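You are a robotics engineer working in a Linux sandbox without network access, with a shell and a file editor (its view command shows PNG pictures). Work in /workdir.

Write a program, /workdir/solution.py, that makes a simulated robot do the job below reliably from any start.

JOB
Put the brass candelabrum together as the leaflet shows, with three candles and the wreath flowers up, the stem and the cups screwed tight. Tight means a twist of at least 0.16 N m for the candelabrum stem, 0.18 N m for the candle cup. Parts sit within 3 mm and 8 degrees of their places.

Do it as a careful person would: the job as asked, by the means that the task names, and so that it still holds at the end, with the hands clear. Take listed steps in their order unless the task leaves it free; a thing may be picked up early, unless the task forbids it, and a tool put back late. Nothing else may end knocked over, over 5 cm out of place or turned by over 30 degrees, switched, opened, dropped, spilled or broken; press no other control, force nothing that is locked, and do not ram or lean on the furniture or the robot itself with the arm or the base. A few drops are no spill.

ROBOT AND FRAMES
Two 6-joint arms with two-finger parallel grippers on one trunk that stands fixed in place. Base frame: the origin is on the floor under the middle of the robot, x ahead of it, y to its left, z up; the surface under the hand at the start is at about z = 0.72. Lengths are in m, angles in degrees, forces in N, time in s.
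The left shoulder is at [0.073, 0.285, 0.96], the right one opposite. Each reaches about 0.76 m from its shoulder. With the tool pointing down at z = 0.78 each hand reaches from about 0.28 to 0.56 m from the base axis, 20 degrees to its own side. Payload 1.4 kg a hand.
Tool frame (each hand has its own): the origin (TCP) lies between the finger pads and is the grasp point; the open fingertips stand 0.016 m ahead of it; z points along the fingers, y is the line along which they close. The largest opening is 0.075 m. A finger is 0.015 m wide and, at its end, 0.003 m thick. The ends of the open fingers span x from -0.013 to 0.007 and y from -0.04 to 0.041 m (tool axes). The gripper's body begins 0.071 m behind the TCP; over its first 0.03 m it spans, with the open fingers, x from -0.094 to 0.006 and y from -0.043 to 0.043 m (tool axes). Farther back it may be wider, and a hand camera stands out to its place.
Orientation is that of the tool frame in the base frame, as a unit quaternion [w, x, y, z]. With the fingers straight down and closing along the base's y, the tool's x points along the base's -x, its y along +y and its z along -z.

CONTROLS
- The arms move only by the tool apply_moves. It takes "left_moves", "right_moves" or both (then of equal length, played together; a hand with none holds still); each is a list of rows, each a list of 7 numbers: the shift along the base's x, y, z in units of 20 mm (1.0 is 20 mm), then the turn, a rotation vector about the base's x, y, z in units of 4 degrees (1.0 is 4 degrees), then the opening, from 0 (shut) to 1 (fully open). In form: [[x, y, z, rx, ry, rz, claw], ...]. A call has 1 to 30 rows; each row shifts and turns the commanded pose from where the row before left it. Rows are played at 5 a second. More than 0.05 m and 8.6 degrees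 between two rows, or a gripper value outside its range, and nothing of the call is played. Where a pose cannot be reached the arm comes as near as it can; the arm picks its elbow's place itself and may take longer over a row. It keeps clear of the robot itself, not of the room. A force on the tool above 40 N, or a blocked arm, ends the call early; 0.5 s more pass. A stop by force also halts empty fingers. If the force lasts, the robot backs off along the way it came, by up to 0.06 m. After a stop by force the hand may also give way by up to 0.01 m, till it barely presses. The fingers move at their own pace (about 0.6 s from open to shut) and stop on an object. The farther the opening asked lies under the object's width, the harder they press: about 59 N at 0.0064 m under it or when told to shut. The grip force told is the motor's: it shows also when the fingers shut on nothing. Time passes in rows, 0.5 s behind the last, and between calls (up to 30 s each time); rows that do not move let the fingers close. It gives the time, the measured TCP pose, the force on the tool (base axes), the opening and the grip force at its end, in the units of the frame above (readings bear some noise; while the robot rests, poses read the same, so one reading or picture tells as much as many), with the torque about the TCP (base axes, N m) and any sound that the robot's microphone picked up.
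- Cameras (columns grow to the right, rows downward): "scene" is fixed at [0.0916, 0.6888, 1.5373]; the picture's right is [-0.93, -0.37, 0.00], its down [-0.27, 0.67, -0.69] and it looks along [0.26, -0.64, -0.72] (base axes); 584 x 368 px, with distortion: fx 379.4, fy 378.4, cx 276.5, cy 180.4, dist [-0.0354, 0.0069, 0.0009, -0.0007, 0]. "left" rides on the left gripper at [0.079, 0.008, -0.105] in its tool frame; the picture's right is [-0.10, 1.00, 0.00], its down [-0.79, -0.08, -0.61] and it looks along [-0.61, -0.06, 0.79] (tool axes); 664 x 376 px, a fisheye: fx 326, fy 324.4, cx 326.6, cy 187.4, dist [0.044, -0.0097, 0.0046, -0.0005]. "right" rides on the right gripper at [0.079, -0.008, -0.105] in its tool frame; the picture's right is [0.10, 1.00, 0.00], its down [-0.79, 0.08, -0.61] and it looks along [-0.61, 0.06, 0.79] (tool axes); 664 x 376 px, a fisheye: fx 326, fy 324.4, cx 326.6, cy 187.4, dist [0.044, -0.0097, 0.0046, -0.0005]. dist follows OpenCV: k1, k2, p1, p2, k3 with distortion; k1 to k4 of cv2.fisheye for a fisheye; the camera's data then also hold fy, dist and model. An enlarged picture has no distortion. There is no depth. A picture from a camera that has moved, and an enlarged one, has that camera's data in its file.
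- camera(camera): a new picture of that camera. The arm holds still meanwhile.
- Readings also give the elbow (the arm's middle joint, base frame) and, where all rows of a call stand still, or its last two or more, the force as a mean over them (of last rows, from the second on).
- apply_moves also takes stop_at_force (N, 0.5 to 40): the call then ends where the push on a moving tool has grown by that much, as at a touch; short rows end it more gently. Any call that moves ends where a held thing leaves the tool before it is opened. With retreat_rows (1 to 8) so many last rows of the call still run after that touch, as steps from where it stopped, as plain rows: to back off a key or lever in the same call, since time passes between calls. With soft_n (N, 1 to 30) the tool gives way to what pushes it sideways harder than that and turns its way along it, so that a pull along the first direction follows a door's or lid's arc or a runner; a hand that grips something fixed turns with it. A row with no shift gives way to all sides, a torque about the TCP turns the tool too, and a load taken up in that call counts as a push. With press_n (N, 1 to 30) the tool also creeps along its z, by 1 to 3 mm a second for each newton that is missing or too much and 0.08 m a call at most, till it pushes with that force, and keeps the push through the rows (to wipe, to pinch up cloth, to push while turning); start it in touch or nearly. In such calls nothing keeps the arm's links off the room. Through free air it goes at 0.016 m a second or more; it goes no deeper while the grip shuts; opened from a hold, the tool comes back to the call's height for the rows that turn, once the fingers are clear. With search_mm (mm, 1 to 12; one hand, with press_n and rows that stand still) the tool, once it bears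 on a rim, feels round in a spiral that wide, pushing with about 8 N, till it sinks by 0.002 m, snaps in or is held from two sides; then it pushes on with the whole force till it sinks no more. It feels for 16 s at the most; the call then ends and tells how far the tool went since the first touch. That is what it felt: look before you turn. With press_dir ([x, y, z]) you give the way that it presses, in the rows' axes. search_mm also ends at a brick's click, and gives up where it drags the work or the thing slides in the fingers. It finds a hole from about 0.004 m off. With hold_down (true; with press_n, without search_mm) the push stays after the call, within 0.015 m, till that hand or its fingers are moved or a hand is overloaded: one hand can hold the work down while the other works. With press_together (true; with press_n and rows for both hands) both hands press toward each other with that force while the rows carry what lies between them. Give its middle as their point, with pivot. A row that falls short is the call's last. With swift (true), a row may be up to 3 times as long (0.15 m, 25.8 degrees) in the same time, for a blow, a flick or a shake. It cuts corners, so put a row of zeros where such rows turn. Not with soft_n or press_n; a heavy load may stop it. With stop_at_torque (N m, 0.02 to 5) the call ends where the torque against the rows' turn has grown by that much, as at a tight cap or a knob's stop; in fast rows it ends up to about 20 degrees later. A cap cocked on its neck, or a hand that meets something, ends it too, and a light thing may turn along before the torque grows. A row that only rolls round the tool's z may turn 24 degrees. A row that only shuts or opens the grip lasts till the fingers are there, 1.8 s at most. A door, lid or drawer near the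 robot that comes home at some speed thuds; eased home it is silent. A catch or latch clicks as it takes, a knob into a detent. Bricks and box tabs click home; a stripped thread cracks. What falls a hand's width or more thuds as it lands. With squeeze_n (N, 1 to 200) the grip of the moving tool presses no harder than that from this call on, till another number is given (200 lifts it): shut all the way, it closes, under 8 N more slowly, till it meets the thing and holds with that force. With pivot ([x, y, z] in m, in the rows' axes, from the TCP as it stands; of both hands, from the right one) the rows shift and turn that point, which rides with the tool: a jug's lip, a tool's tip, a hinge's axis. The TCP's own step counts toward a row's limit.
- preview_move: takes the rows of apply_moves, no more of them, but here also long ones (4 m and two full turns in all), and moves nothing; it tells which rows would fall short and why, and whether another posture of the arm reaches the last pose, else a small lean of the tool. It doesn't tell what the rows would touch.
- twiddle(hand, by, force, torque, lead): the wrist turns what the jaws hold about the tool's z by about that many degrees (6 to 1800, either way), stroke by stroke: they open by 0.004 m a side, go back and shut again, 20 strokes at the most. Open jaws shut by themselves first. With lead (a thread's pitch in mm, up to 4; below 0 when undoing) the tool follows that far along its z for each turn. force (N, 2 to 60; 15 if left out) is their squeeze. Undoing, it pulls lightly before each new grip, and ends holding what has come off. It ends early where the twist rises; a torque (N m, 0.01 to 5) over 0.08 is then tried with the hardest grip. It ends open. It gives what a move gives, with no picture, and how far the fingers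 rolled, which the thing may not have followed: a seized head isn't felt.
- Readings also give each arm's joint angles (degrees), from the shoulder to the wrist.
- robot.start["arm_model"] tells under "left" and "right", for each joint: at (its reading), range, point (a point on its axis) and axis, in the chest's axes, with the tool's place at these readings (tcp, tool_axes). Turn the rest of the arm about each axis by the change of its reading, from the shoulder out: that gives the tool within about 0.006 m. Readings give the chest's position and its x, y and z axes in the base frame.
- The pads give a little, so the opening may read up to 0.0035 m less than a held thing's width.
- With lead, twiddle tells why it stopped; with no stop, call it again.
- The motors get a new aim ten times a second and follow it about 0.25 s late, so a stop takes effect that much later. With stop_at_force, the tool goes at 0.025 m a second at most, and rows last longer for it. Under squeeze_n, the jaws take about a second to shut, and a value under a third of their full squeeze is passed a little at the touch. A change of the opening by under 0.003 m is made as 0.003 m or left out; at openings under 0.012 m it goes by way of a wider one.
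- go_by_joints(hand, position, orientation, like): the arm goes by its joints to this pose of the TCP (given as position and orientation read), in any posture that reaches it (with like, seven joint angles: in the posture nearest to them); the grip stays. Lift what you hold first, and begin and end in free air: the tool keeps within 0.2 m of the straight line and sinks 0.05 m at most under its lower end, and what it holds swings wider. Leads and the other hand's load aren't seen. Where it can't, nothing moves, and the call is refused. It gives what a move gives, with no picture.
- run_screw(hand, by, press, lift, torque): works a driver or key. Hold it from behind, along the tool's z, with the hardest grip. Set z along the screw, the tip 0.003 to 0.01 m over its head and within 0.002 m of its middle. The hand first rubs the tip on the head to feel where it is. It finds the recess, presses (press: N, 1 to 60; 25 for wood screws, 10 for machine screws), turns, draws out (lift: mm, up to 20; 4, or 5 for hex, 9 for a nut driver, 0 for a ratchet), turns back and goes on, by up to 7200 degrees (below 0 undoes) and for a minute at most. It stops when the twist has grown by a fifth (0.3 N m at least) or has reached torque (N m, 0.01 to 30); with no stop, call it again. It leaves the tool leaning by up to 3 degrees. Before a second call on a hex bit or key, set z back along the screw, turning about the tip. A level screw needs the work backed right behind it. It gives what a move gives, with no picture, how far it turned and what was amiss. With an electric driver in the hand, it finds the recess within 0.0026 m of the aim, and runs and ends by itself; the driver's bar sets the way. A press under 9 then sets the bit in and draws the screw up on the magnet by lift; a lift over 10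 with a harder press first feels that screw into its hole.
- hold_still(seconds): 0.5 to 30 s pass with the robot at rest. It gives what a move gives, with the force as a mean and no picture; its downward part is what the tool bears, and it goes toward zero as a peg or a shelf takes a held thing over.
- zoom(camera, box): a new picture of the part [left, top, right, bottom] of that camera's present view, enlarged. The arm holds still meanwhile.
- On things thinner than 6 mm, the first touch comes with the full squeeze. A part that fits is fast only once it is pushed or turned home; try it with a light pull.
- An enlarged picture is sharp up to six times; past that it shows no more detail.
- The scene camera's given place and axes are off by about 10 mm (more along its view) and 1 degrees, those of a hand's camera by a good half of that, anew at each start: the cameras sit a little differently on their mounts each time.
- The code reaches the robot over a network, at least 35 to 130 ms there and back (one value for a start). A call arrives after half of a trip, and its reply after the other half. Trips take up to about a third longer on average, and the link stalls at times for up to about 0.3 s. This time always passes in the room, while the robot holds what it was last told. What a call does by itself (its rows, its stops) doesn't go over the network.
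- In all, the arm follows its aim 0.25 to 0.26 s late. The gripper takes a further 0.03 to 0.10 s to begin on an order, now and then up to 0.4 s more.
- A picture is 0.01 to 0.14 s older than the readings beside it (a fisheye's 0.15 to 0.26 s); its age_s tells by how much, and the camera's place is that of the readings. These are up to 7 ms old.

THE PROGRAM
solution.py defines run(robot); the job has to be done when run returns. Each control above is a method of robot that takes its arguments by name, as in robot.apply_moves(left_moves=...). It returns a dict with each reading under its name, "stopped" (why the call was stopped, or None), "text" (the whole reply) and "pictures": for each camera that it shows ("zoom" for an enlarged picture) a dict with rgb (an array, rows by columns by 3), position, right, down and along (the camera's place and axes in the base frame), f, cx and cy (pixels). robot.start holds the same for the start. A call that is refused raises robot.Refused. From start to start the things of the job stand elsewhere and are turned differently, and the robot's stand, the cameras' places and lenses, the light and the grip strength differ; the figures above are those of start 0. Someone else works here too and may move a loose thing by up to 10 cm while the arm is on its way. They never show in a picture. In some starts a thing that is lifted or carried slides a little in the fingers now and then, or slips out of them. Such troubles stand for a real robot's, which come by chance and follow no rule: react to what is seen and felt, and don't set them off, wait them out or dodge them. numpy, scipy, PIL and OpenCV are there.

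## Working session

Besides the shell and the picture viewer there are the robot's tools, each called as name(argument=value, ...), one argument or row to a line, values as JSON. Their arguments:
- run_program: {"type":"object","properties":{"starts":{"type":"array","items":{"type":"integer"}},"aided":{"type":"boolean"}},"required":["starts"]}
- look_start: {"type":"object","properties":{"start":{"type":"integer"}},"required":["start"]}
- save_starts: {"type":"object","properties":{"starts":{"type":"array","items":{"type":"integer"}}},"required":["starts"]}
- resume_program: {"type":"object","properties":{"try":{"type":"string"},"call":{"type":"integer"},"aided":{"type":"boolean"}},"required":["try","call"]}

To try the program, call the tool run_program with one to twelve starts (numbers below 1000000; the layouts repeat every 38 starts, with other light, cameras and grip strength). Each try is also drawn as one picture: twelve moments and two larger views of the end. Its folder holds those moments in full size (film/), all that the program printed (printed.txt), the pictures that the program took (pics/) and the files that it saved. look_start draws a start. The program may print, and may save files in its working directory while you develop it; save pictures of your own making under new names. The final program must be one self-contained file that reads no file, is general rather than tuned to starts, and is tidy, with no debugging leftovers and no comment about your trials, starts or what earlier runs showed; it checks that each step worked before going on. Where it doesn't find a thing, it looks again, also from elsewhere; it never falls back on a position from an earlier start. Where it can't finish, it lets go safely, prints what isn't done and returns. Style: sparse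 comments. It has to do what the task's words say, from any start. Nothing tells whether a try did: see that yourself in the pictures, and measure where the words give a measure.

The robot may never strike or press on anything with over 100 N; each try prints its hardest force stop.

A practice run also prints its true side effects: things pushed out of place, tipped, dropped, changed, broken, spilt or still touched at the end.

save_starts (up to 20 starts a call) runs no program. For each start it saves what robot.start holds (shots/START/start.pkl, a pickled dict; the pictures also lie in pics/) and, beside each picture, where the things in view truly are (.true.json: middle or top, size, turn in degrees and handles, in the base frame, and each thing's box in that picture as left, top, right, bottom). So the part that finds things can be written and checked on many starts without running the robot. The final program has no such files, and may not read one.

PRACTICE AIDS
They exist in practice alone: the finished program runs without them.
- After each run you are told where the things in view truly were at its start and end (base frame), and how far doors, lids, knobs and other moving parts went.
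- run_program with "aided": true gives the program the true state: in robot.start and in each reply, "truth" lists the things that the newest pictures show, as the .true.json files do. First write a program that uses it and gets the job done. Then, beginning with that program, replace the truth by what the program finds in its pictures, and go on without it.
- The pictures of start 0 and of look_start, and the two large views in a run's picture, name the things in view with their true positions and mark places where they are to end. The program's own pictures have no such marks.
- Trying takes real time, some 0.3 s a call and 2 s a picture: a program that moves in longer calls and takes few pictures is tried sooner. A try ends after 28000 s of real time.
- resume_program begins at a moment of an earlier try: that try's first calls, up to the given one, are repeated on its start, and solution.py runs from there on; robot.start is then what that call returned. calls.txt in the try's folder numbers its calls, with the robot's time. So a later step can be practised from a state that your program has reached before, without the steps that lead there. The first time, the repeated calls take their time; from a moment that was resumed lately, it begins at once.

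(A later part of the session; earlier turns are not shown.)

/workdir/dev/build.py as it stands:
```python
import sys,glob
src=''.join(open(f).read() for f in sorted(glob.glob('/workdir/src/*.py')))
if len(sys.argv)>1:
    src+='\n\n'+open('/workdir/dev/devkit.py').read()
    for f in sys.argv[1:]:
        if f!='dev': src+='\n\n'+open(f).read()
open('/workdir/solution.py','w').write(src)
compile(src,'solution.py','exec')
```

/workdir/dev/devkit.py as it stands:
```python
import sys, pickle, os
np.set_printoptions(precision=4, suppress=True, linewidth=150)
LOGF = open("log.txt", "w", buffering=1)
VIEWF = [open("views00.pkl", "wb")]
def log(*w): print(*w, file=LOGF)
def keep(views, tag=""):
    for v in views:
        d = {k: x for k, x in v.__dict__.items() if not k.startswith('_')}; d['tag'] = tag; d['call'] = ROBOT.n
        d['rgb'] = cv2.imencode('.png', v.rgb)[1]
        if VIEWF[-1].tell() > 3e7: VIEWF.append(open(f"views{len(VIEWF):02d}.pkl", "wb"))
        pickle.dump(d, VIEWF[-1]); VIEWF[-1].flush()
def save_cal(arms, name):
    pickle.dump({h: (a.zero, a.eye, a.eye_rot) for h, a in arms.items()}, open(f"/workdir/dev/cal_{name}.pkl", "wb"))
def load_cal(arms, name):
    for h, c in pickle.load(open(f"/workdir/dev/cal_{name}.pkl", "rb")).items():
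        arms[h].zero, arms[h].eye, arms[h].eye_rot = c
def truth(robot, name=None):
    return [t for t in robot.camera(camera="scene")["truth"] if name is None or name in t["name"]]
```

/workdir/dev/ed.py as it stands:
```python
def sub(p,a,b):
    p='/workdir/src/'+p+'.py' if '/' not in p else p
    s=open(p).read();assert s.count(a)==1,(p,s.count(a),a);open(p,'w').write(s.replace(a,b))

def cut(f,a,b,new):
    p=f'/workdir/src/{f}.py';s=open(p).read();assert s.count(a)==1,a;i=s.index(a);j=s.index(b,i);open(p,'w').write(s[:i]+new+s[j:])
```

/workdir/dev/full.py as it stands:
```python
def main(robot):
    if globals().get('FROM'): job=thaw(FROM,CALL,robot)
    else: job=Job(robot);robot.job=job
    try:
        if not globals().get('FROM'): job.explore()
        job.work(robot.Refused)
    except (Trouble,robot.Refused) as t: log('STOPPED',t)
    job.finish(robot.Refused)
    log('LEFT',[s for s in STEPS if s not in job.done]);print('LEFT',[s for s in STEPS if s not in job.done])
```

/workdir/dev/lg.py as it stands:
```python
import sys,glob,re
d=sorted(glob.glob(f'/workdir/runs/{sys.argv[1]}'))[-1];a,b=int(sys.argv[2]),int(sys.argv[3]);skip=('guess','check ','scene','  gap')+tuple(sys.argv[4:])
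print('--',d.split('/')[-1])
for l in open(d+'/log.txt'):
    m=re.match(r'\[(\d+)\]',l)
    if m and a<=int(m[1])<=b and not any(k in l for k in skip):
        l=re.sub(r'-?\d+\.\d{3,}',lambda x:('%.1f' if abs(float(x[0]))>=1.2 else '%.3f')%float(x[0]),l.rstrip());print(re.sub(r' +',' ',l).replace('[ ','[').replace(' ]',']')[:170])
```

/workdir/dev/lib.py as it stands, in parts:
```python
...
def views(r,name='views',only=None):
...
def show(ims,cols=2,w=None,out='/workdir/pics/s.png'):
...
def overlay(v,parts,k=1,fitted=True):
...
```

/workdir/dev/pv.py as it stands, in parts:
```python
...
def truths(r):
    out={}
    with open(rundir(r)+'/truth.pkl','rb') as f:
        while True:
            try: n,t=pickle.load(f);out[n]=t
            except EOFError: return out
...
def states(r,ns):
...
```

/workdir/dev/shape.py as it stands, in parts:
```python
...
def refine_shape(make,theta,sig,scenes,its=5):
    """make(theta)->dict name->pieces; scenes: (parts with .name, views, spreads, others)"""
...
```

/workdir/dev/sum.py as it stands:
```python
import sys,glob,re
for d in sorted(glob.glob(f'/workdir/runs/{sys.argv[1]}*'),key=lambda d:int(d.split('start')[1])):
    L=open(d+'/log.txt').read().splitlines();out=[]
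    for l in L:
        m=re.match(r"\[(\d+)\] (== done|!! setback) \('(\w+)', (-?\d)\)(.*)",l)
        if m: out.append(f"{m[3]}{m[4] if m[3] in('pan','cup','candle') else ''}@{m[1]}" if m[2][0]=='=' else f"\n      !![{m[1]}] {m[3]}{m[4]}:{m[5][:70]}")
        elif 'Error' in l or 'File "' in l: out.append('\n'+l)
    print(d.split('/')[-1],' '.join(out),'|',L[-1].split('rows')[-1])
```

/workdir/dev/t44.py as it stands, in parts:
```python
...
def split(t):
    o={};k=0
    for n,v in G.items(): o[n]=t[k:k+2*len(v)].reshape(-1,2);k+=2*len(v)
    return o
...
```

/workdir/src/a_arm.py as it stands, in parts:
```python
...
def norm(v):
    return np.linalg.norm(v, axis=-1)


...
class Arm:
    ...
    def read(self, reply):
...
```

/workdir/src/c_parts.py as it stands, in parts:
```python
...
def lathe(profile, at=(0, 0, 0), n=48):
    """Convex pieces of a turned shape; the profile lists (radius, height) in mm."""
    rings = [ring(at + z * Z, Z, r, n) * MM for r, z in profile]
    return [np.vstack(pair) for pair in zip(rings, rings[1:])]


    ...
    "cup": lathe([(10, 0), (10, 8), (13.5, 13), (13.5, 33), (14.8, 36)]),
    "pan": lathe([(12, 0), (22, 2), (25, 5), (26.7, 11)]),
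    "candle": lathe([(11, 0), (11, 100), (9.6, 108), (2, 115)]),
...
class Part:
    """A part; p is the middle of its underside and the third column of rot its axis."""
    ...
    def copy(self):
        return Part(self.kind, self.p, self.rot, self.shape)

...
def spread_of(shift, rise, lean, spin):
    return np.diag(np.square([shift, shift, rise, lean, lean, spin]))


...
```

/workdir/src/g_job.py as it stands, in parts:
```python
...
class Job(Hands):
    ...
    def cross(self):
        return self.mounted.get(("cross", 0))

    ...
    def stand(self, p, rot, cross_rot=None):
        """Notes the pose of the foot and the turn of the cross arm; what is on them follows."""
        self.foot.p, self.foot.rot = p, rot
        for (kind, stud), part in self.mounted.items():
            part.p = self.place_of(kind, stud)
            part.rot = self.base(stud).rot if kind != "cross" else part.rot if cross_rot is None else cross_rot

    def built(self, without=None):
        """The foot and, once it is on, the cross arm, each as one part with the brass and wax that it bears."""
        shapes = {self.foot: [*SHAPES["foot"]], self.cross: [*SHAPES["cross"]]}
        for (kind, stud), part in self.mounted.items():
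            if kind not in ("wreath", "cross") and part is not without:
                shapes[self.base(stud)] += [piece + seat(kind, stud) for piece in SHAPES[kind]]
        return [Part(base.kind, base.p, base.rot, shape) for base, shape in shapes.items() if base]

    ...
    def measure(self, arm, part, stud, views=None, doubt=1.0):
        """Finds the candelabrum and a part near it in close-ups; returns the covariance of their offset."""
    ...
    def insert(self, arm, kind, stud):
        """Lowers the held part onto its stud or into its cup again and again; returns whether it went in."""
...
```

View /workdir/pics/s.png

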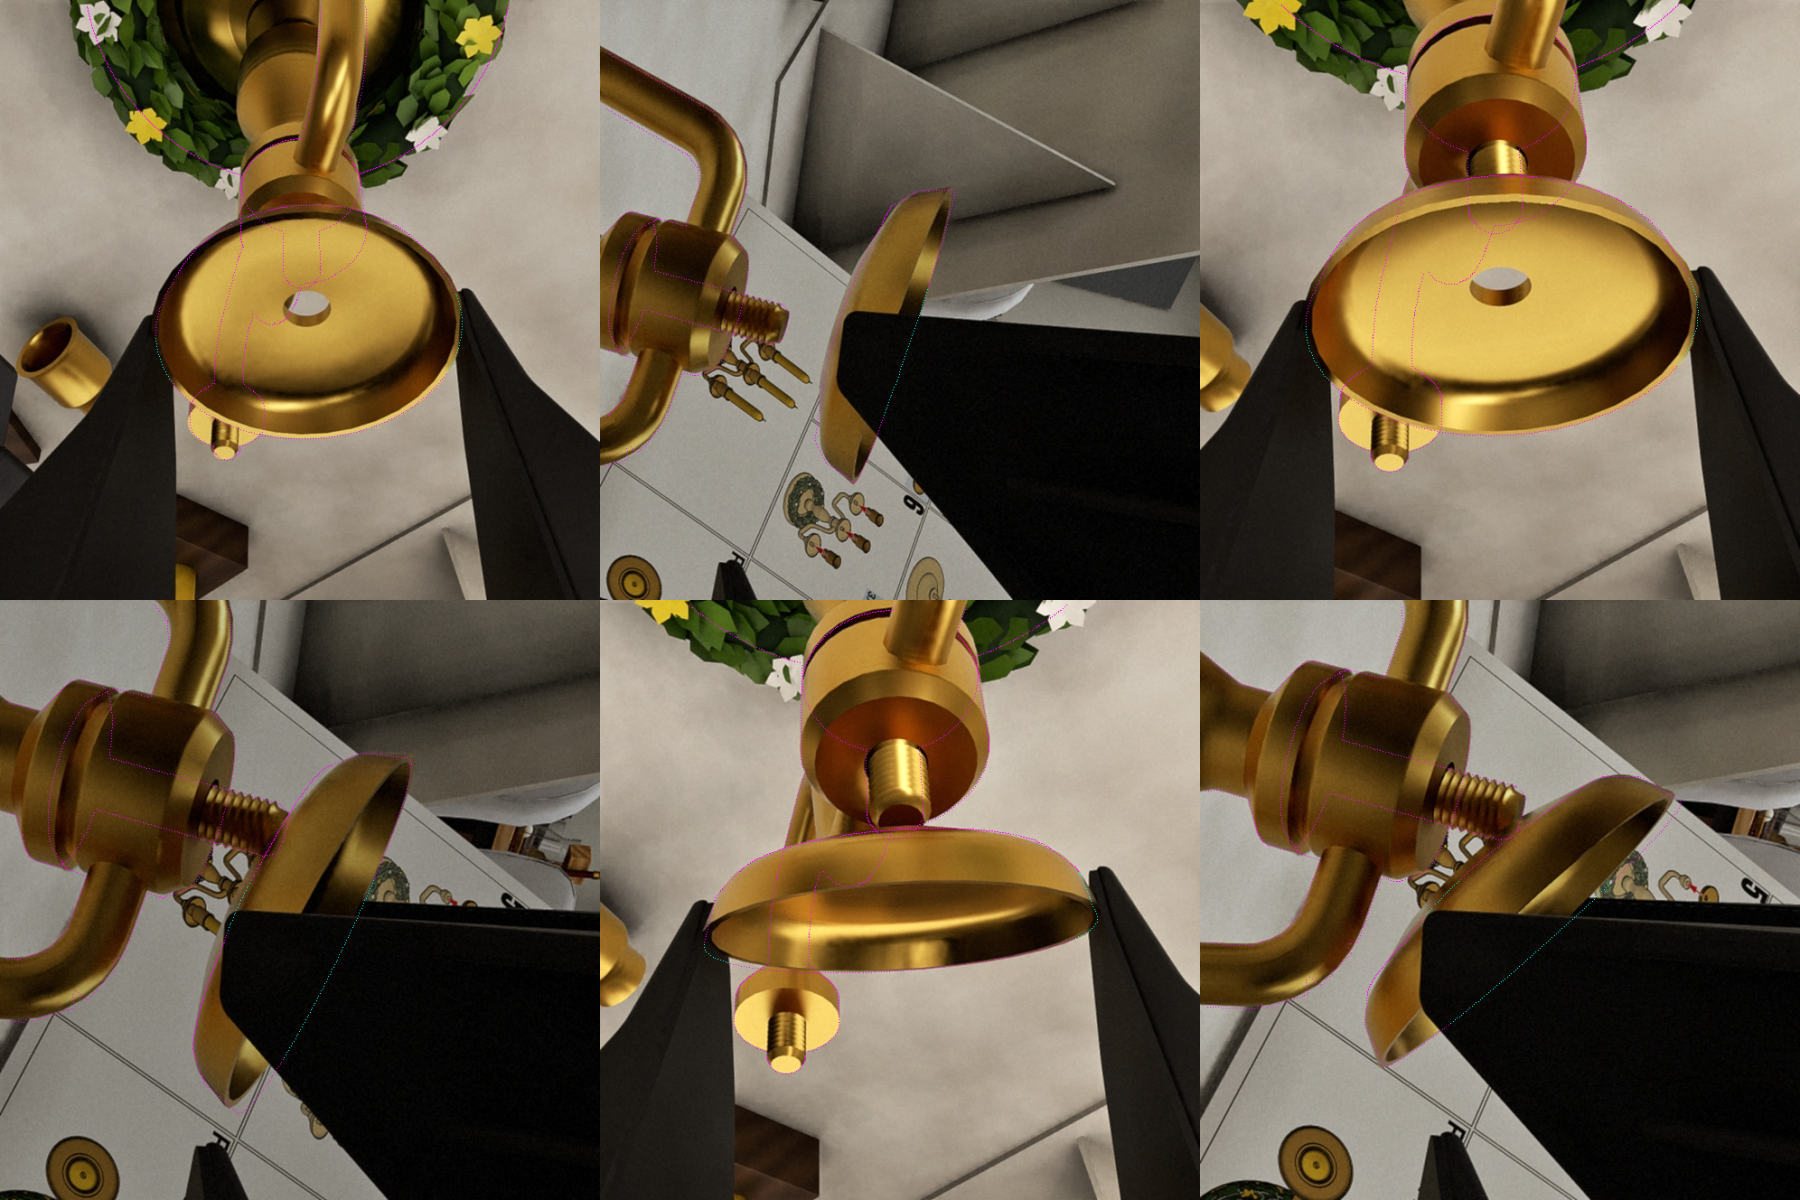

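```bash
cd /workdir && cat > dev/t47.py <<'E'
exec(open('/workdir/dev/pv.py').read().split("if __name__")[0]);exec(open('/workdir/dev/shape.py').read())
def log(*a): pass
r='051_start3';V=views(r)
P=[v for v in V if v.tag in('pan','press')];S=states(r,{v.call for v in P}|{286});ims=[];scenes=[]
j0=S.pop(286);j0.site=Part('foot',j0.foot.p);j0.cross.rot=j0.foot.rot;j0.stand(j0.site.p,j0.site.rot)
for n in (287,294,299,344):
    j=S[n];j.site=j0.site;j.stand(j0.foot.p,j0.foot.rot,j0.cross.rot)
    arm=next(a for a in j.arms if a.part);vs=[v for v in P if v.call==n]
    j.measure(arm,arm.part,0,vs);j0=j;p=arm.part.copy();p.name='pan'
    for v in vs: v.p,v.rot=v.fitted
    scenes.append(([p],vs,[spread_of(.001,.001,.03,1e-3)],j.built()))
G=[(12,0),(20,1.2),(23.5,3.2),(25.5,6.5),(26.7,11)];th=np.ravel(G).astype(float);sig=np.full(len(th),.7);sig[1]=.01
th,sd=refine_shape(lambda t:dict(pan=lathe(t.reshape(-1,2))),th,sig,scenes,6)
print(np.round(th.reshape(-1,2),1).tolist(),sd.round(1))
for p,vs,_,o in scenes[1:]:
    for v in vs: ims.append(overlay(v,p))
show(ims,3,600)
E
python3 dev/t47.py
```

```text
[0.74] [0.83] [0.8] [0.64] it 0 median abs mm 0.14
it 1 median abs mm 0.092
it 2 median abs mm 0.077
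it 3 median abs mm 0.081
it 4 median abs mm 0.066
[0.96] [0.91] [0.89] [0.9] it 5 median abs mm 0.056
[[12.3, -0.0], [20.6, 1.0], [23.7, 2.6], [25.7, 6.6], [26.9, 9.3]] [0.7 0.  0.1 0.2 0.1 0.2 0.1 0.3 0.1 0.2]
```

View /workdir/pics/s.png

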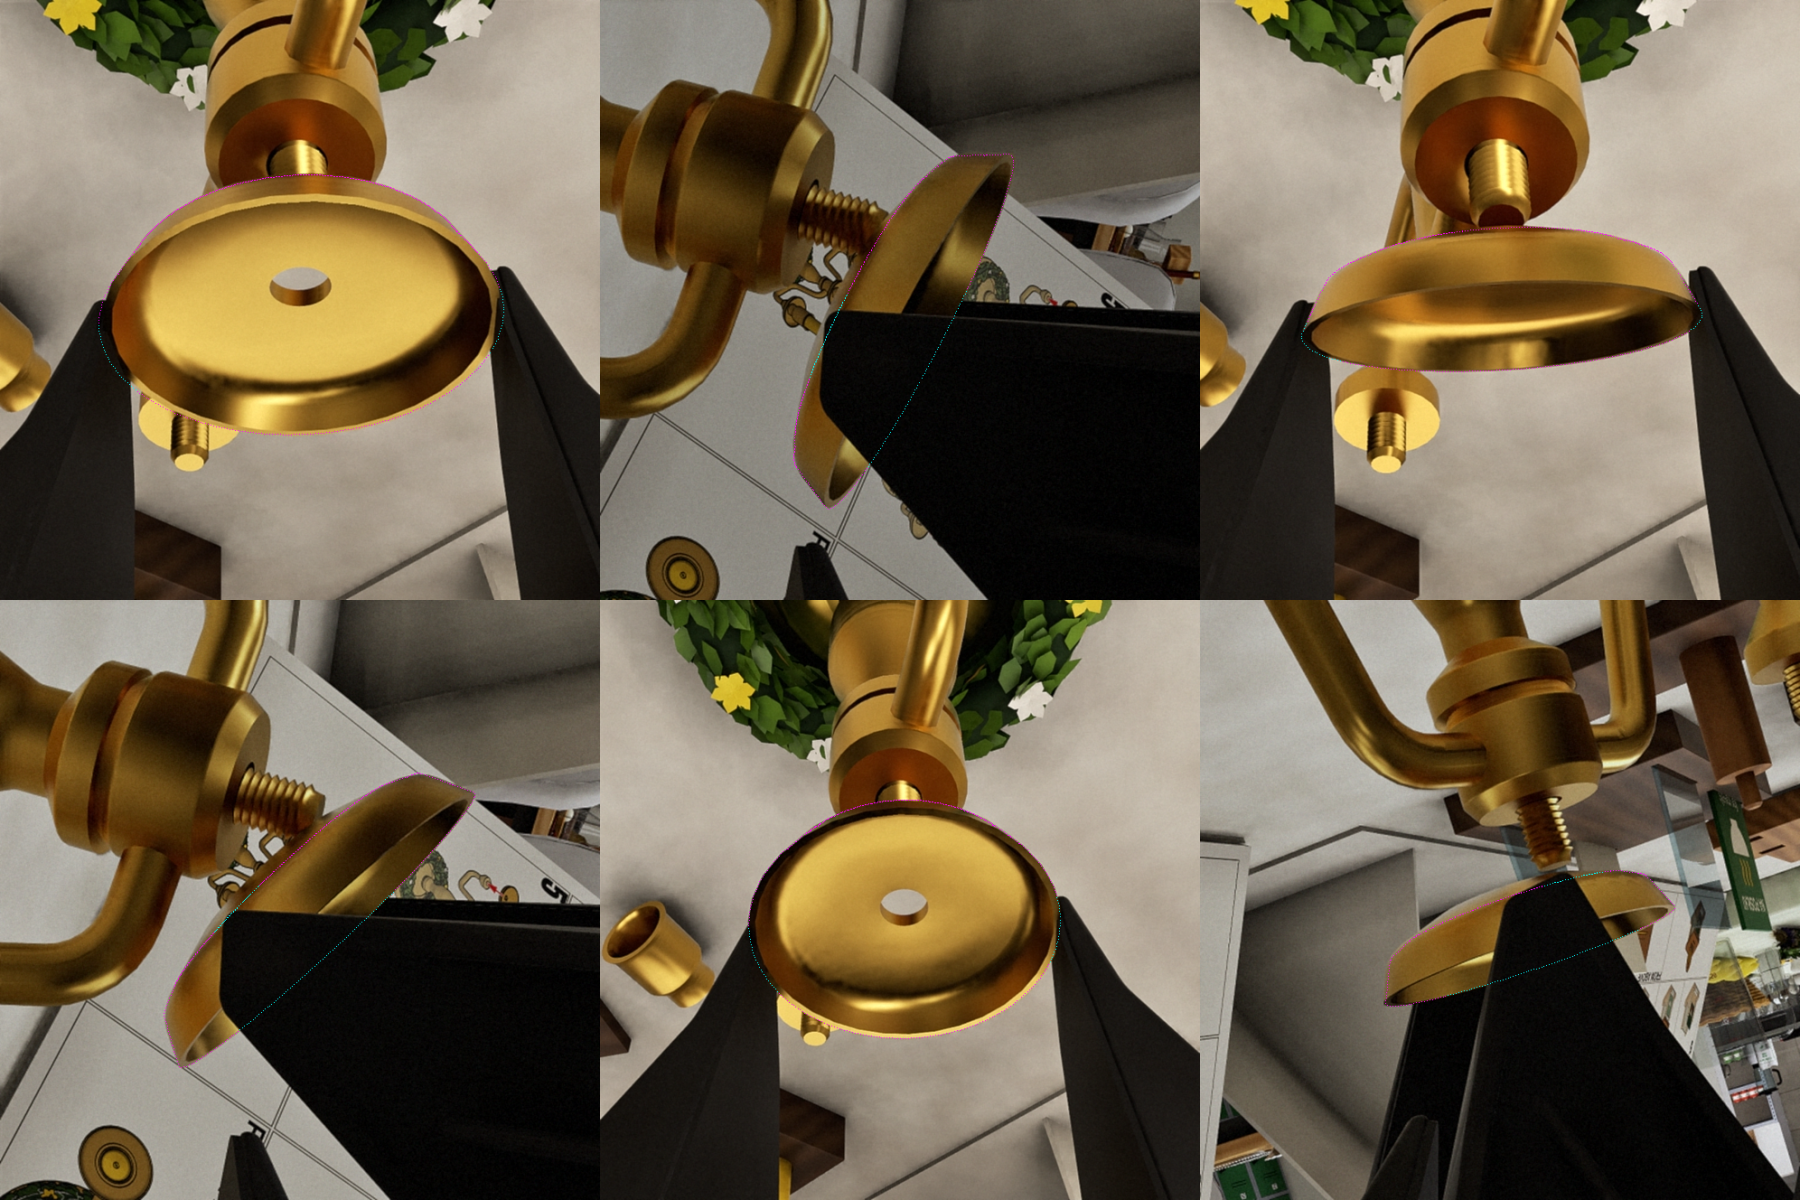

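```bash
cd /workdir && python3 - <<'E'
import sys;sys.path.insert(0,'dev')
from ed import *
sub('c_parts','[(12, 0), (22, 2), (25, 5), (26.7, 11)]','[(12, 0), (20.6, 1), (23.7, 2.6), (26.9, 9.3)]')
E
python3 dev/build.py dev/jkit.py dev/full.py
```

```text
(no output)
```

run_program(
  starts=[2,3,6,7,8,10],
  aided=true,
)

```text
start 2: the program ran to its end; ended at 1486 s after 698 calls; force stops 0; side effects: none; picture: runs/052_start2/film.png
truly, at the start (base frame, m): candelabrum foot middle [0.332, -0.065, 0.738], turned 34.0 degrees; box wreath middle [0.286, 0.179, 0.73], turned 93.0 degrees; cross arm middle [0.398, 0.378, 0.771], turned 0.0 degrees; drip pan middle [0.483, -0.061, 0.726], turned 171.0 degrees; table candle middle [0.475, -0.253, 0.783], turned -88.0 degrees; drip pan middle [0.21, -0.381, 0.726], turned 106.0 degrees; table candle middle [0.477, -0.328, 0.783], turned -88.0 degrees; drip pan middle [0.301, -0.34, 0.734], turned -81.0 degrees; table candle middle [0.479, -0.403, 0.783], turned -88.0 degrees; candelabrum stem middle [0.426, 0.233, 0.734], turned 156.0 degrees; candle cup middle [0.363, -0.449, 0.734], turned -59.0 degrees; candle cup middle [0.377, -0.268, 0.734], turned 133.0 degrees; candle cup middle [0.485, -0.171, 0.734], turned -96.0 degrees; drip pan board middle [0.31, -0.295, 0.731], turned -90.0 degrees; candle block middle [0.477, -0.328, 0.733], turned -88.0 degrees; branch stand middle [0.398, 0.378, 0.759], turned -90.0 degrees
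truly, at the end (base frame, m): candelabrum foot middle [0.331, -0.066, 0.738], turned 34.0 degrees; box wreath middle [0.332, -0.066, 0.736], turned 114.0 degrees; cross arm middle [0.331, -0.066, 0.806], turned -90.0 degrees; drip pan middle [0.331, 0.022, 0.819], turned 152.0 degrees; table candle middle [0.332, -0.154, 0.887], turned -69.0 degrees; drip pan middle [0.332, -0.066, 0.843], turned 73.0 degrees; table candle middle [0.331, 0.022, 0.887], turned -38.0 degrees; drip pan middle [0.331, -0.154, 0.819], turned 50.0 degrees; table candle middle [0.332, -0.067, 0.911], turned -37.0 degrees; candelabrum stem middle [0.331, -0.066, 0.796], turned 37.0 degrees; candle cup middle [0.331, -0.066, 0.858], turned -66.0 degrees; candle cup middle [0.331, 0.022, 0.834], turned 40.0 degrees; candle cup middle [0.331, -0.154, 0.834], turned -107.0 degrees; grooved post middle [0.32, 0.52, 0.784], turned 0.0 degrees; grooved post middle [0.32, 0.58, 0.784], turned 90.0 degrees; branch stand middle [0.396, 0.378, 0.759], turned -90.0 degrees
LEFT []

start 3: the program ran to its end; ended at 1492 s after 662 calls; force stops 0; side effects: none; picture: runs/052_start3/film.png
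truly, at the start (base frame, m): candelabrum foot middle [0.461, -0.03, 0.738], turned 102.0 degrees; box wreath middle [0.381, 0.2, 0.73], turned 115.0 degrees; cross arm middle [0.406, 0.358, 0.771], turned 1.0 degrees; drip pan middle [0.275, -0.039, 0.726], turned -60.0 degrees; table candle middle [0.535, -0.236, 0.783], turned -88.0 degrees; drip pan middle [0.404, -0.334, 0.726], turned 104.0 degrees; table candle middle [0.537, -0.311, 0.783], turned -88.0 degrees; drip pan middle [0.567, -0.471, 0.726], turned 43.0 degrees; table candle middle [0.539, -0.386, 0.783], turned -88.0 degrees; candelabrum stem middle [0.581, 0.016, 0.734], turned -74.0 degrees; candle cup middle [0.42, -0.152, 0.734], turned -18.0 degrees; candle cup middle [0.428, -0.467, 0.734], turned -113.0 degrees; candle cup middle [0.306, -0.152, 0.734], turned -158.0 degrees; drip pan board middle [0.359, -0.303, 0.731], turned -124.0 degrees; candle block middle [0.537, -0.311, 0.733], turned -88.0 degrees; branch stand middle [0.406, 0.358, 0.759], turned -89.0 degrees
truly, at the end (base frame, m): candelabrum foot middle [0.384, 0.015, 0.738], turned 102.0 degrees; box wreath middle [0.383, 0.016, 0.736], turned 110.0 degrees; cross arm middle [0.384, 0.015, 0.806], turned -64.0 degrees; drip pan middle [0.346, 0.094, 0.819], turned -52.0 degrees; table candle middle [0.423, -0.065, 0.887], turned -67.0 degrees; drip pan middle [0.423, -0.065, 0.819], turned 153.0 degrees; table candle middle [0.346, 0.094, 0.888], turned -28.0 degrees; drip pan middle [0.384, 0.015, 0.843], turned 88.0 degrees; table candle middle [0.384, 0.015, 0.911], turned -28.0 degrees; candelabrum stem middle [0.384, 0.015, 0.796], turned -69.0 degrees; candle cup middle [0.423, -0.064, 0.834], turned -68.0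 degrees; candle cup middle [0.346, 0.094, 0.834], turned -143.0 degrees; candle cup middle [0.384, 0.015, 0.858], turned -162.0 degrees; grooved post middle [0.37, 0.52, 0.784], turned 0.0 degrees; branch stand middle [0.405, 0.358, 0.759], turned -89.0 degrees; drip pan board middle [0.359, -0.303, 0.731], turned -124.0 degrees
LEFT []

start 6: the program ran to its end; ended at 1983 s after 970 calls; force stops 0; side effects: none; picture: runs/052_start6/film.png
truly, at the start (base frame, m): candelabrum foot middle [0.472, 0.049, 0.738], turned 177.0 degrees; box wreath middle [0.449, 0.269, 0.73], turned 89.0 degrees; cross arm middle [0.432, 0.526, 0.771], turned 11.0 degrees; drip pan middle [0.372, -0.178, 0.734], turned -14.0 degrees; table candle middle [0.462, -0.127, 0.783], turned -76.0 degrees; drip pan middle [0.349, 0.027, 0.726], turned 165.0 degrees; table candle middle [0.48, -0.2, 0.783], turned -76.0 degrees; drip pan middle [0.354, -0.286, 0.726], turned 47.0 degrees; table candle middle [0.498, -0.273, 0.783], turned -76.0 degrees; candelabrum stem middle [0.49, 0.414, 0.734], turned -25.0 degrees; candle cup middle [0.366, 0.157, 0.734], turned -65.0 degrees; candle cup middle [0.272, -0.273, 0.734], turned -110.0 degrees; candle cup middle [0.532, -0.051, 0.734], turned 14.0 degrees; drip pan board middle [0.348, -0.144, 0.731], turned -89.0 degrees; candle block middle [0.48, -0.2, 0.733], turned -76.0 degrees; candelabrum leaflet middle [0.7, 0.35, 0.853], turned -79.0 degrees
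truly, at the end (base frame, m): candelabrum foot middle [0.446, 0.018, 0.738], turned 176.0 degrees; box wreath middle [0.447, 0.018, 0.736], turned 46.0 degrees; cross arm middle [0.446, 0.017, 0.806], turned -101.0 degrees; drip pan middle [0.446, 0.017, 0.843], turned -42.0 degrees; table candle middle [0.462, -0.127, 0.783], turned -76.0 degrees; drip pan middle [0.463, 0.104, 0.819], turned -162.0 degrees; table candle middle [0.48, -0.2, 0.783], turned -76.0 degrees; drip pan middle [0.429, -0.069, 0.819], turned 105.0 degrees; table candle middle [0.498, -0.273, 0.783], turned -76.0 degrees; candelabrum stem middle [0.446, 0.018, 0.796], turned 122.0 degrees; candle cup middle [0.429, -0.069, 0.834], turned -165.0 degrees; candle cup middle [0.446, 0.018, 0.858], turned -167.0 degrees; candle cup middle [0.685, 0.0, 0.741], turned 59.0 degrees; fork middle [0.196, -0.501, 0.766], turned 0.0 degrees; branch stand middle [0.27, 0.26, 0.759], turned -39.0 degrees; soup plate middle [0.238, -0.698, 0.784], turned -109.0 degrees
LEFT [('cup', -1), ('candle', 1), ('candle', -1), ('candle', 0)]

start 7: the program ran to its end; ended at 1280 s after 710 calls; force stops 0; side effects: none; picture: runs/052_start7/film.png
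truly, at the start (base frame, m): candelabrum foot middle [0.561, 0.128, 0.738], turned 176.0 degrees; box wreath middle [0.369, 0.155, 0.73], turned 96.0 degrees; cross arm middle [0.466, 0.492, 0.771], turned -19.0 degrees; drip pan middle [0.343, -0.201, 0.726], turned -75.0 degrees; table candle middle [0.585, -0.14, 0.783], turned -90.0 degrees; drip pan middle [0.373, 0.028, 0.726], turned -54.0 degrees; table candle middle [0.585, -0.215, 0.783], turned -90.0 degrees; drip pan middle [0.517, -0.142, 0.726], turned 3.0 degrees; table candle middle [0.585, -0.29, 0.783], turned -90.0 degrees; candelabrum stem middle [0.548, 0.296, 0.734], turned 155.0 degrees; candle cup middle [0.606, -0.371, 0.734], turned -110.0 degrees; candle cup middle [0.529, -0.227, 0.734], turned 103.0 degrees; candle cup middle [0.34, -0.325, 0.734], turned 114.0 degrees; fork middle [0.246, -0.551, 0.766], turned 0.0 degrees; soup plate middle [0.288, -0.748, 0.784], turned -109.0 degrees; glass charger plate middle [0.29, -0.75, 0.77], turned -50.0 degrees
truly, at the end (base frame, m): candelabrum foot middle [0.459, -0.01, 0.738], turned 132.0 degrees; box wreath middle [0.459, -0.009, 0.736], turned 116.0 degrees; cross arm middle [0.458, -0.01, 0.806], turned -92.0 degrees; drip pan middle [0.455, -0.097, 0.819], turned -105.0 degrees; table candle middle [0.585, -0.14, 0.783], turned -90.0 degrees; drip pan middle [0.461, 0.079, 0.819], turned -65.0 degrees; table candle middle [0.585, -0.215, 0.783], turned -90.0 degrees; drip pan middle [0.459, -0.01, 0.843], turned 43.0 degrees; table candle middle [0.585, -0.29, 0.783], turned -90.0 degrees; candelabrum stem middle [0.459, -0.01, 0.796], turned 57.0 degrees; candle cup middle [0.606, -0.371, 0.734], turned -110.0 degrees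; candle cup middle [0.529, -0.227, 0.734], turned 103.0 degrees; candle cup middle [0.459, -0.01, 0.862], turned -143.0 degrees; fork middle [0.246, -0.551, 0.766], turned 0.0 degrees; branch stand middle [0.463, 0.491, 0.759], turned -109.0 degrees; grooved post middle [0.42, 0.62, 0.784], turned 0.0 degrees
LEFT [('cup', 0), ('cup', 1), ('cup', -1), ('candle', 1), ('candle', -1), ('candle', 0)]

start 8: the program ran to its end; ended at 1665 s after 709 calls; force stops 0; side effects: none; picture: runs/052_start8/film.png
truly, at the start (base frame, m): candelabrum foot middle [0.33, -0.024, 0.738], turned -77.0 degrees; box wreath middle [0.344, 0.234, 0.73], turned 128.0 degrees; cross arm middle [0.462, 0.414, 0.771], turned 10.0 degrees; drip pan middle [0.284, -0.148, 0.726], turned 169.0 degrees; table candle middle [0.495, -0.18, 0.783], turned -87.0 degrees; drip pan middle [0.411, -0.271, 0.728], turned 8.0 degrees; table candle middle [0.499, -0.255, 0.783], turned -87.0 degrees; drip pan middle [0.456, -0.413, 0.726], turned -121.0 degrees; table candle middle [0.503, -0.33, 0.783], turned -87.0 degrees; candelabrum stem middle [0.504, 0.297, 0.734], turned -44.0 degrees; candle cup middle [0.445, 0.06, 0.734], turned -81.0 degrees; candle cup middle [0.511, -0.075, 0.734], turned -119.0 degrees; candle cup middle [0.448, -0.009, 0.734], turned -172.0 degrees; drip pan board middle [0.365, -0.261, 0.731], turned -91.0 degrees; candle block middle [0.499, -0.255, 0.733], turned -87.0 degrees; branch stand middle [0.462, 0.414, 0.759], turned -80.0 degrees
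truly, at the end (base frame, m): candelabrum foot middle [0.331, -0.024, 0.738], turned -77.0 degrees; box wreath middle [0.331, -0.024, 0.736], turned 136.0 degrees; cross arm middle [0.331, -0.024, 0.806], turned -83.0 degrees; drip pan middle [0.32, 0.063, 0.819], turned -61.0 degrees; table candle middle [0.32, 0.063, 0.887], turned -47.0 degrees; drip pan middle [0.33, -0.023, 0.843], turned 59.0 degrees; table candle middle [0.341, -0.112, 0.888], turned -67.0 degrees; drip pan middle [0.482, -0.124, 0.726], turned -107.0 degrees; table candle middle [0.331, -0.024, 0.911], turned -36.0 degrees; candelabrum stem middle [0.331, -0.024, 0.796], turned 52.0 degrees; candle cup middle [0.331, -0.024, 0.858], turned 36.0 degrees; candle cup middle [0.342, -0.112, 0.834], turned 50.0 degrees; candle cup middle [0.32, 0.063, 0.834], turned 78.0 degrees; grooved post middle [0.37, 0.57, 0.784], turned 0.0 degrees; fork middle [0.195, -0.601, 0.766], turned 0.0 degrees; drip pan board middle [0.365, -0.261, 0.731], turned -91.0 degrees
LEFT []

start 10: the program ran to its end; ended at 1583 s after 732 calls; force stops 0; side effects: none; picture: runs/052_start10/film.png
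truly, at the start (base frame, m): candelabrum foot middle [0.497, 0.104, 0.738], turned 2.0 degrees; box wreath middle [0.421, 0.286, 0.73], turned 126.0 degrees; cross arm middle [0.543, 0.47, 0.771], turned 32.0 degrees; drip pan middle [0.445, -0.104, 0.731], turned 133.0 degrees; table candle middle [0.546, -0.05, 0.783], turned -68.0 degrees; drip pan middle [0.371, 0.059, 0.726], turned 18.0 degrees; table candle middle [0.574, -0.12, 0.783], turned -68.0 degrees; drip pan middle [0.446, -0.339, 0.726], turned 116.0 degrees; table candle middle [0.602, -0.189, 0.783], turned -68.0 degrees; candelabrum stem middle [0.573, 0.308, 0.734], turned 93.0 degrees; candle cup middle [0.642, 0.067, 0.734], turned 92.0 degrees; candle cup middle [0.475, -0.2, 0.734], turned -100.0 degrees; candle cup middle [0.338, -0.28, 0.734], turned 58.0 degrees; fork middle [0.246, -0.551, 0.766], turned 0.0 degrees; soup plate middle [0.288, -0.748, 0.784], turned -109.0 degrees; glass charger plate middle [0.29, -0.75, 0.77], turned -50.0 degrees
truly, at the end (base frame, m): candelabrum foot middle [0.346, 0.164, 0.738], turned -58.0 degrees; box wreath middle [0.348, 0.164, 0.736], turned 116.0 degrees; cross arm middle [0.346, 0.165, 0.806], turned -53.0 degrees; drip pan middle [0.293, 0.236, 0.819], turned 179.0 degrees; table candle middle [0.346, 0.164, 0.911], turned -40.0 degrees; drip pan middle [0.399, 0.094, 0.819], turned -24.0 degrees; table candle middle [0.398, 0.094, 0.888], turned -36.0 degrees; drip pan middle [0.347, 0.164, 0.843], turned -174.0 degrees; table candle middle [0.293, 0.235, 0.887], turned -7.0 degrees; candelabrum stem middle [0.346, 0.164, 0.796], turned 112.0 degrees; candle cup middle [0.293, 0.235, 0.834], turned -136.0 degrees; candle cup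 middle [0.346, 0.164, 0.858], turned -143.0 degrees; candle cup middle [0.399, 0.094, 0.834], turned -121.0 degrees; fork middle [0.246, -0.551, 0.766], turned 0.0 degrees; grooved post middle [0.42, 0.62, 0.784], turned 0.0 degrees; drip pan board middle [0.408, -0.195, 0.731], turned -89.0 degrees
LEFT []
```

```bash
cd /workdir; python3 dev/sum.py 052
```

```text
052_start2 foot@60 stem@143 wreath@172 cross@202 pan1@228 pan-1@260 pan0@318 cup0@436 cup1@518 cup-1@612 candle1@642 candle-1@667 candle0@693 |  4857 compute 176
052_start3 foot@75 stem@178 wreath@213 cross@240 pan1@273 pan-1@320 pan0@347 cup0@430 cup1@500 cup-1@561 candle1@589 candle-1@617 candle0@657 |  4635 compute 172
052_start6 foot@75 
      !![98] stem0: the cup slipped out stem@266 wreath@309 cross@342 pan1@367 pan-1@396 pan0@421 cup0@645 cup1@760 
      !![760] cup-1: no loose cup is to be seen 
      !![829] cup-1: the left arm finds no clear way 
      !![870] cup-1: the cup is not to be seen at its place 
      !![913] cup-1: the cup is not to be seen at its place 
      !![958] cup-1: the cup is not to be seen at its place |  6023 compute 263
052_start7 foot@75 stem@295 wreath@316 cross@341 pan1@366 pan-1@394 pan0@424 
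      !![463] cup0: neither hand can turn the cup 
      !![526] cup0: neither hand can turn the cup 
      !![586] cup0: neither hand can turn the cup 
      !![648] cup0: neither hand can turn the cup 
      !![708] cup0: neither hand can turn the cup |  4047 compute 173
052_start8 foot@60 stem@144 wreath@169 cross@216 pan1@263 pan-1@297 pan0@323 cup0@403 
      !![407] cup1: the cup is not where it was cup1@552 cup-1@621 candle1@654 candle-1@679 candle0@704 |  5018 compute 261
052_start10 foot@74 stem@164 wreath@190 cross@221 pan1@254 
      !![258] pan-1: the pan is not where it was pan-1@354 pan0@390 cup0@467 cup1@530 cup-1@636 candle1@666 candle-1@695 candle0@727 |  5121 compute 184
```

```bash
cd /workdir && python3 dev/lg.py 052_start8 216 323 watch; python3 dev/lg.py 052_start8 403 412
```

```text
-- 052_start8
[216] measure cross 2 [0.9 0.86] 1.7 sd [0.3 0.6 0.6] hold [0.3 -0. -0.2] [0.7 -0.1 -0.1] base [-0.2 0.4 0.1] None
[216] sits cross [-0.133 0.830 0.023] 0.7
[216] == done ('cross', 0)
[216] plan pan 1 [np.float64(0.33), np.float64(0.96), np.float64(0.61)] right [0.335 -0.106 0.818] [0. 0. 1.]
[220] refine pan 1.0 [-0.063 0.496 0.427]
[221] pick pan right [-0.323 0.348 -0.471] tilt 0.0 [0. -0. 0.016]
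[230] measure pan 2 [0.96 0.9 0.95] 2.6 sd [0.5 0.5 0.2] hold [0.7 0.4 -1.5] [-0.2 0.6 -0.] base [0.2 0.5 -0.9] [0.4 0.2 -0.1]
[234] measure pan 2 [0.94 0.87 0.93] 3.8 sd [0.4 0.4 0.2] hold [0. 0. -0.] [0.1 0. -0.] base [-0.5 -0.8 -0.5] [1.2 3.5 -0.1]
[234] peck [0. 0.] [1.9 0.9 1.8] [3.7 2. 5.3]
[237] measure pan 2 [0.88 0.93 0.97] 3.3 sd [0.4 0.3 0.2] hold [-0.2 -0. 0.2] [-0.1 0. 0.] base [-0. -0.7 -0.4] [-1. -3.6 -0.6]
[241] measure pan 2 [0.95 0.9 0.93] 3.9 sd [0.5 0.4 0.2] hold [0.2 0. -0.2] [0.1 -0.1 -0.] base [0.6 -0.6 -0.4] [-0.6 4.1 -0.1]
[241] peck [0.6 0.3] [-2.8 0.6 1.9] [0.2 1.5 5.2]
[244] measure pan 2 [0.91 0.89 0.96] 4.3 sd [0.4 0.4 0.2] hold [-0.1 -0. 0.1] [-0.1 0. 0.] base [-0.6 -0.7 -0.7] [0.5 -4.2 0.2]
[248] measure pan 2 [0.94 0.89 0.95] 3.8 sd [0.5 0.4 0.2] hold [0.1 0. -0.2] [0.2 -0. -0.] base [0.9 0.2 -0.1] [0.2 4. -0.5]
[248] peck [-0.1 0.4] [-2.1 -2.2 2.] [1. 0.6 4.3]
[251] measure pan 2 [0.9 0.88 0.94] 4.1 sd [0.4 0.4 0.2] hold [-0.1 -0. 0.1] [-0.1 -0.1 0.] base [-0.3 -1.5 -0.5] [-0.3 -4. 0.1]
[255] measure pan 2 [0.93 0.91 0.94] 2.4 sd [0.5 0.4 0.3] hold [0.1 -0. -0.1] [0.1 0.2 -0.] base [0.9 -0.1 -0.1] [0.1 0.1 -0.7]
[255] peck [-0.5 0.] [-0. -0.8 -9.3] [-0.3 0.8 1.6]
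[258] measure pan 2 [0.94 0.89 0.93] 1.9 sd [0.4 0.4 0.3] hold [0.1 0. -0.1] [0. 0. -0.] base [-0.4 0.1 -0.] [-0.1 -0.3 -0.2]
[258] down [-0. -0.3 -9.3] [2.6 1.2 -0.3]
[263] measure pan 2 [0.99 0.95 0.94] 1.9 sd [0.4 0.5 0.3] hold [0.3 -0.1 -1.3] [-0.1 0.1 -0.] base [-0. -0.9 -0.4] [-0.2 -0. 0.]
[263] sits pan [-0.004 0.18 1.6] 0.2
[263] == done ('pan', 1)
[263] plan pan -1 [np.float64(0.91), np.float64(0.71)] left [0.308 0.068 0.817] [0. 0. 1.]
[267] refine pan 0.69 [-1.9 -1.122 0.455]
[269] pick pan left [2.8 -3.6 3.6] tilt 10.0 [0.002 0. 0.016]
[278] measure pan 2 [0.96 0.9 0.97] 3.3 sd [0.4 0.3 0.3] hold [1.9 0. -6.5] [0.3 -0.3 -0.1] base [-0.8 -0.2 0.1] [-0. 0.6 -0.1]
[282] measure pan 2 [0.93 0.91 0.98] 4.1 sd [0.4 0.3 0.3] hold [-0.1 -0. 0.1] [0.1 -0.4 -0.] base [-0. -0.3 -0.9] [0.4 -4. -0.3]
[282] peck [0. 0.] [1.4 -1. 1.6] [-1.9 0.7 4.3]
[285] measure pan 2 [0.93 0.92 0.95] 4.2 sd [0.4 0.3 0.3] hold [0. -0. -0.] [-0. 0.2 0.] base [-0.4 0.4 -0.5] [-0.3 4.2 -0.1]
[289] measure pan 2 [0.92 0.96 0.96] 2.0 sd [0.5 0.4 0.4] hold [-0.3 0. 0.4] [0.1 -0.2 -0.] base [0.3 0.2 -0.4] [0.1 -0.4 -0.1]
[289] peck [0.5 -0.3] [0.1 0.1 -9.] [-0.1 1.3 2.1]
[292] measure pan 2 [0.92 0.95 0.96] 2.0 sd [0.5 0.4 0.4] hold [-0.3 0. 0.5] [0.1 -0.1 -0.] base [0.2 0.3 -0.] [-0. -0. -0.1]
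[292] down [0.3 -0. -8.9] [0.1 -0.5 -1.3]
[297] measure pan 2 [0.93 0.97 0.96] 2.5 sd [0.4 0.3 0.4] hold [-0.7 0.7 -1.9] [0.8 0.3 -0.1] base [0.5 0.6 -0.2] [-0.1 0.1 -0.1]
[297] sits pan [0.243 0.101 1.8] 0.9
[297] == done ('pan', -1)
[297] plan pan 0 [np.float64(0.92)] right [0.320 -0.019 0.841] [0. 0. 1.]
[301] refine pan 0.54 [3.4 0.039 -0.203]
[303] pick pan right [-4.0 -0.734 -1.065] tilt 30.0 [0.006 0. 0.016]
[311] measure pan 2 [0.92 0.84 0.71] 2.6 sd [0.4 0.4 0.4] hold [0.7 0.4 0.4] [0.3 -1.9 -0.2] base [-0.3 -0.7 -0.9] [0.3 -0.1 0.3]
[315] measure pan 2 [0.91 0.68 0.75] 2.7 sd [0.4 0.4 0.3] hold [0.5 0.1 -1.] [-0.2 -0.2 0.1] base [-0.1 -0.2 0.3] [-0. -0.1 -0.]
[315] peck [0. 0.] [-0. -0. -4.9] [-0.1 0.4 2.6]
[318] measure pan 2 [0.9 0.78 0.74] 2.4 sd [0.3 0.4 0.3] hold [0.2 -0.1 -0.3] [-0. 0.1 0.] base [-0.3 0. 0.3] [0. -0.2 0.]
[318] down [-0. -0.1 -7.4] [0.2 -0.2 1.8]
[323] measure pan 2 [0.97 0.58 0.78] 2.5 sd [0.3 0.5 0.4] hold [-0.4 -0.2 -1.3] [-0.7 0.3 0.4] base [-0.1 -0.2 1.5] [-0.2 0.3 -0.3]
[323] sits pan [0.021 -0.214 -0.105] 0.9
[323] == done ('pan', 0)
[323] plan cup 0 [np.float64(1.42), np.float64(0.81), np.float64(0.74)] left [0.320 -0.019 0.846] [0. 0. 1.]
-- 052_start8
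[403] == done ('cup', 0)
[403] plan cup 1 [np.float64(1.73), np.float64(2.25)] left [0.331 -0.107 0.821] [0. 0. 1.]
[407] refine cup 0.32 [0.888 -0.101 0.178]
[407] !! setback ('cup', 1) the cup is not where it was
```

```bash
cd /workdir && grep -h "sits" runs/052*/log.txt | sed 's/  */ /g' | awk '{$1="";print}' | sed -E 's/([0-9]\.[0-9])[0-9]+/\1/g' | sort | tr -d '\n' | sed 's/ sits//g'; echo; python3 - <<'E'
import re,glob,collections
for d in sorted(glob.glob('/workdir/runs/052*')):
    n=0;o=[]
    for l in open(d+'/log.txt'):
        if 'peck' in l: n+=1
        m=re.search(r"== done \('(\w+)",l)
        if m and n: o.append(f'{m[1]}:{n}');n=0
    print(d[-2:],*o)
E
```

```text
 candle [ 0.1 -0.1 -1.0] 0.5 candle [ 0.1 0.2 -1.9] 0.7 candle [ 0.5 -0.4 -4.0 ] 0.7 candle [-0.0 -0.0 -2.2] 0.5 candle [-0.0 -0.2 -1.0] 0.7 candle [-0.0 0.0 -0.9 ] 1.0 candle [-0.0 0.0 -2.5] 0.8 candle [-0.1 -0.1 -2.1] 0.4 candle [-0.1 -0.1 0.1] 0.4 candle [-0.1 -0.2 -2.9] 0.8 candle [-0.4 -0.3 -1.3 ] 1.2 candle [-0.4 -0.3 -1.8] 0.9 cross [ 0.4 0.4 -0.3] 0.3 cross [-0.0 0.1 0.0] 0.7 cross [-0.0 0.5 0.0] 1.2 cross [-0.1 0.8 0.0] 0.7 cross [-0.3 0.5 0.1] 0.5 cross [0.2 1.0 0.3] 0.8 pan [ 0.0 -0.2 -0.1] 0.9 pan [ 0.1 -0.5 1.6] 0.9 pan [ 0.1 -0.7 1.3] 0.6 pan [ 0.2 -0.3 1.6] 0.2 pan [ 0.3 -0.0 0.8] 1.6 pan [ 0.5 -0.7 1.1] 0.8 pan [ 1.1 -0.0 1.1] 0.9 pan [ 1.8 -0.4 1.2] 0.2 pan [ 3.4 -2.4 -0.2] 0.2 pan [-0.0 0.1 1.6 ] 0.2 pan [-0.2 -1.0 0.0] 0.4 pan [-0.2 0.2 1.6] 0.8 pan [-0.2 0.4 1.4] 0.5 pan [-0.2 0.6 0.1] 1.4 pan [-0.4 0.4 1.6] 0.9 pan [-0.5 0.7 1.5] 0.9 pan [-0.7 0.4 1.5] 0.9 pan [0.2 0.1 1.7] 0.9 pan [0.3 1.4 1.3] 0.7 wreath [ 0.0 -1.2 0.5] 0.1 wreath [ 0.9 -0.1 0.5] 0.2 wreath [ 2.1 -1.8 -0.2] 0.4 wreath [-1.4 0.9 0.3] 0.2 wreath [0.3 0.3 0.2] 0.2 wreath [0.3 0.6 0.8] 0.2 wreath [1.0 0.5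 0.2] 0.3
10 stem:2 cross:2 pan:2 pan:2 pan:3 cup:1 cup:1 cup:4 candle:1 candle:1 candle:2
t2 stem:1 cross:1 pan:1 pan:1 pan:2 cup:7 cup:4 cup:3 candle:1 candle:1 candle:1
t3 stem:2 cross:1 pan:2 pan:4 pan:1 cup:4 cup:1 cup:1 candle:1 candle:1 candle:2
t6 stem:1 cross:2 pan:1 pan:1 pan:1 cup:1 cup:7
t7 stem:3 cross:1 pan:1 pan:1 pan:2
t8 stem:1 cross:3 pan:4 pan:2 pan:1 cup:2 cup:2 cup:1 candle:1 candle:1 candle:1
```

```bash
cd /workdir && cat > dev/tr.py <<'E'
exec(open('/workdir/dev/pv.py').read().split("if __name__")[0])
r,name,a,b=sys.argv[1],sys.argv[2],int(sys.argv[3]),int(sys.argv[4]);seen=[]
for n,T in truths(r).items():
    for t in T:
        if name in t['name']:
            c=np.array(t['centre']);k=[s for s in seen if norm(s[0]-c)<.003 and abs(s[1]-t['tilt'])<3]
            if k: k[0][3]=n
            else: seen.append([c,t['tilt'],n,n])
for c,t,n0,n1 in seen:
    if n1>=a and n0<=b: print(c,t,n0,n1)
E
python3 dev/tr.py 052_start8 'drip pan' 255 720; python3 dev/lg.py 052_start8 323 480 watch measure
```

```text
[ 0.284 -0.148  0.726] 0 4 267
[ 0.411 -0.271  0.728] 8 4 301
[ 0.365 -0.261  0.731] 0 4 704
[ 0.342 -0.111  0.819] 0 254 357
[0.316 0.066 0.842] 1 276 278
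[0.321 0.062 0.825] 2 281 282
[ 0.341 -0.111  0.827] 4 281 282
[0.322 0.063 0.835] 1 284 285
[0.32  0.063 0.819] 1 288 704
[ 0.331 -0.024  0.864] 3 309 311
[ 0.33  -0.024  0.848] 1 314 318
[ 0.33  -0.024  0.843] 0 322 704
[ 0.482 -0.124  0.726] 180 407 704
-- 052_start8
[323] sits pan [0.021 -0.214 -0.105] 0.9
[323] == done ('pan', 0)
[323] plan cup 0 [np.float64(1.42), np.float64(0.81), np.float64(0.74)] left [0.320 -0.019 0.846] [0. 0. 1.]
[328] refine cup 0.95 [0.268 1.4 0.059]
[329] pick cup left [-0.460 2.0 -0.375] tilt 45.0 [-0.016 -0. 0.019]
[346] peck [0. 0.] [-1.1 0.6 -2.8] [2.8 -0.3 2.3]
[349] down [-2.2 -1.3 -2.] [4.3 -1.4 1.6]
[354] peck [-0.4 0.2] [-0.9 -1.9 -5.9] [-3.1 0.7 2.9]
[357] down [-1. -2.1 -5.8] [6. -1.3 0.4]
[360] screw cup 0 right 143 -47
[368] stroke False 190 0.029 [-0.08 -0.02 0.1] [-0.7 -0.1 -0.5] [1. -1. -3.2]
[373] stroke False 380 0.028 [0.06 0. 0.06] [3.9 3.5 0.1] [0. 0.1 -0.7]
[378] stroke False 569 0.028 [-0.1 0.04 0.1] [3.7 4. 0.5] [-0.1 0.3 0.9]
[383] stroke False 759 0.028 [-0.15 0.13 0.06] [4.9 3.5 1.9] [0.8 -0.6 -0.5]
[388] stroke False 949 0.029 [-0.03 -0.01 0.08] [5.6 3.8 -0.2] [1. -0.9 -1.1]
[393] stroke True 1083 0.028 [-0.24 0.03 -0.07] [-3.2 -1.6 0.2] [1.6 -0.5 -1.7]
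[397] tighten True 12.9 0.028 [0.02 -0.04 -0.1] [-2.1 0.5 -0.4]
[401] tighten True 5.0 0.028 [-0.01 0.05 0.04] [0.1 0.5 -0.1]
[403] == done ('cup', 0)
[403] plan cup 1 [np.float64(1.73), np.float64(2.25)] left [0.331 -0.107 0.821] [0. 0. 1.]
[407] refine cup 0.32 [0.888 -0.101 0.178]
[407] !! setback ('cup', 1) the cup is not where it was
[470] candelabrum 0.59 [-0.589 -0.503 -0.803]
[470] plan cup 1 [np.float64(1.93), np.float64(2.32)] left [0.332 -0.107 0.822] [0. 0. 1.]
[473] refine cup 0.92 [6.8 0.916 0.167]
[473] plan cup 1 [np.float64(2.3), np.float64(2.64)] left [0.332 -0.107 0.822] [0. 0. 1.]
[477] refine cup 0.47 [3.9 2.6 0.435]
[478] pick cup left [0.066 0.241 0.693] tilt 45.0 [-0.016 0. 0.024]
```

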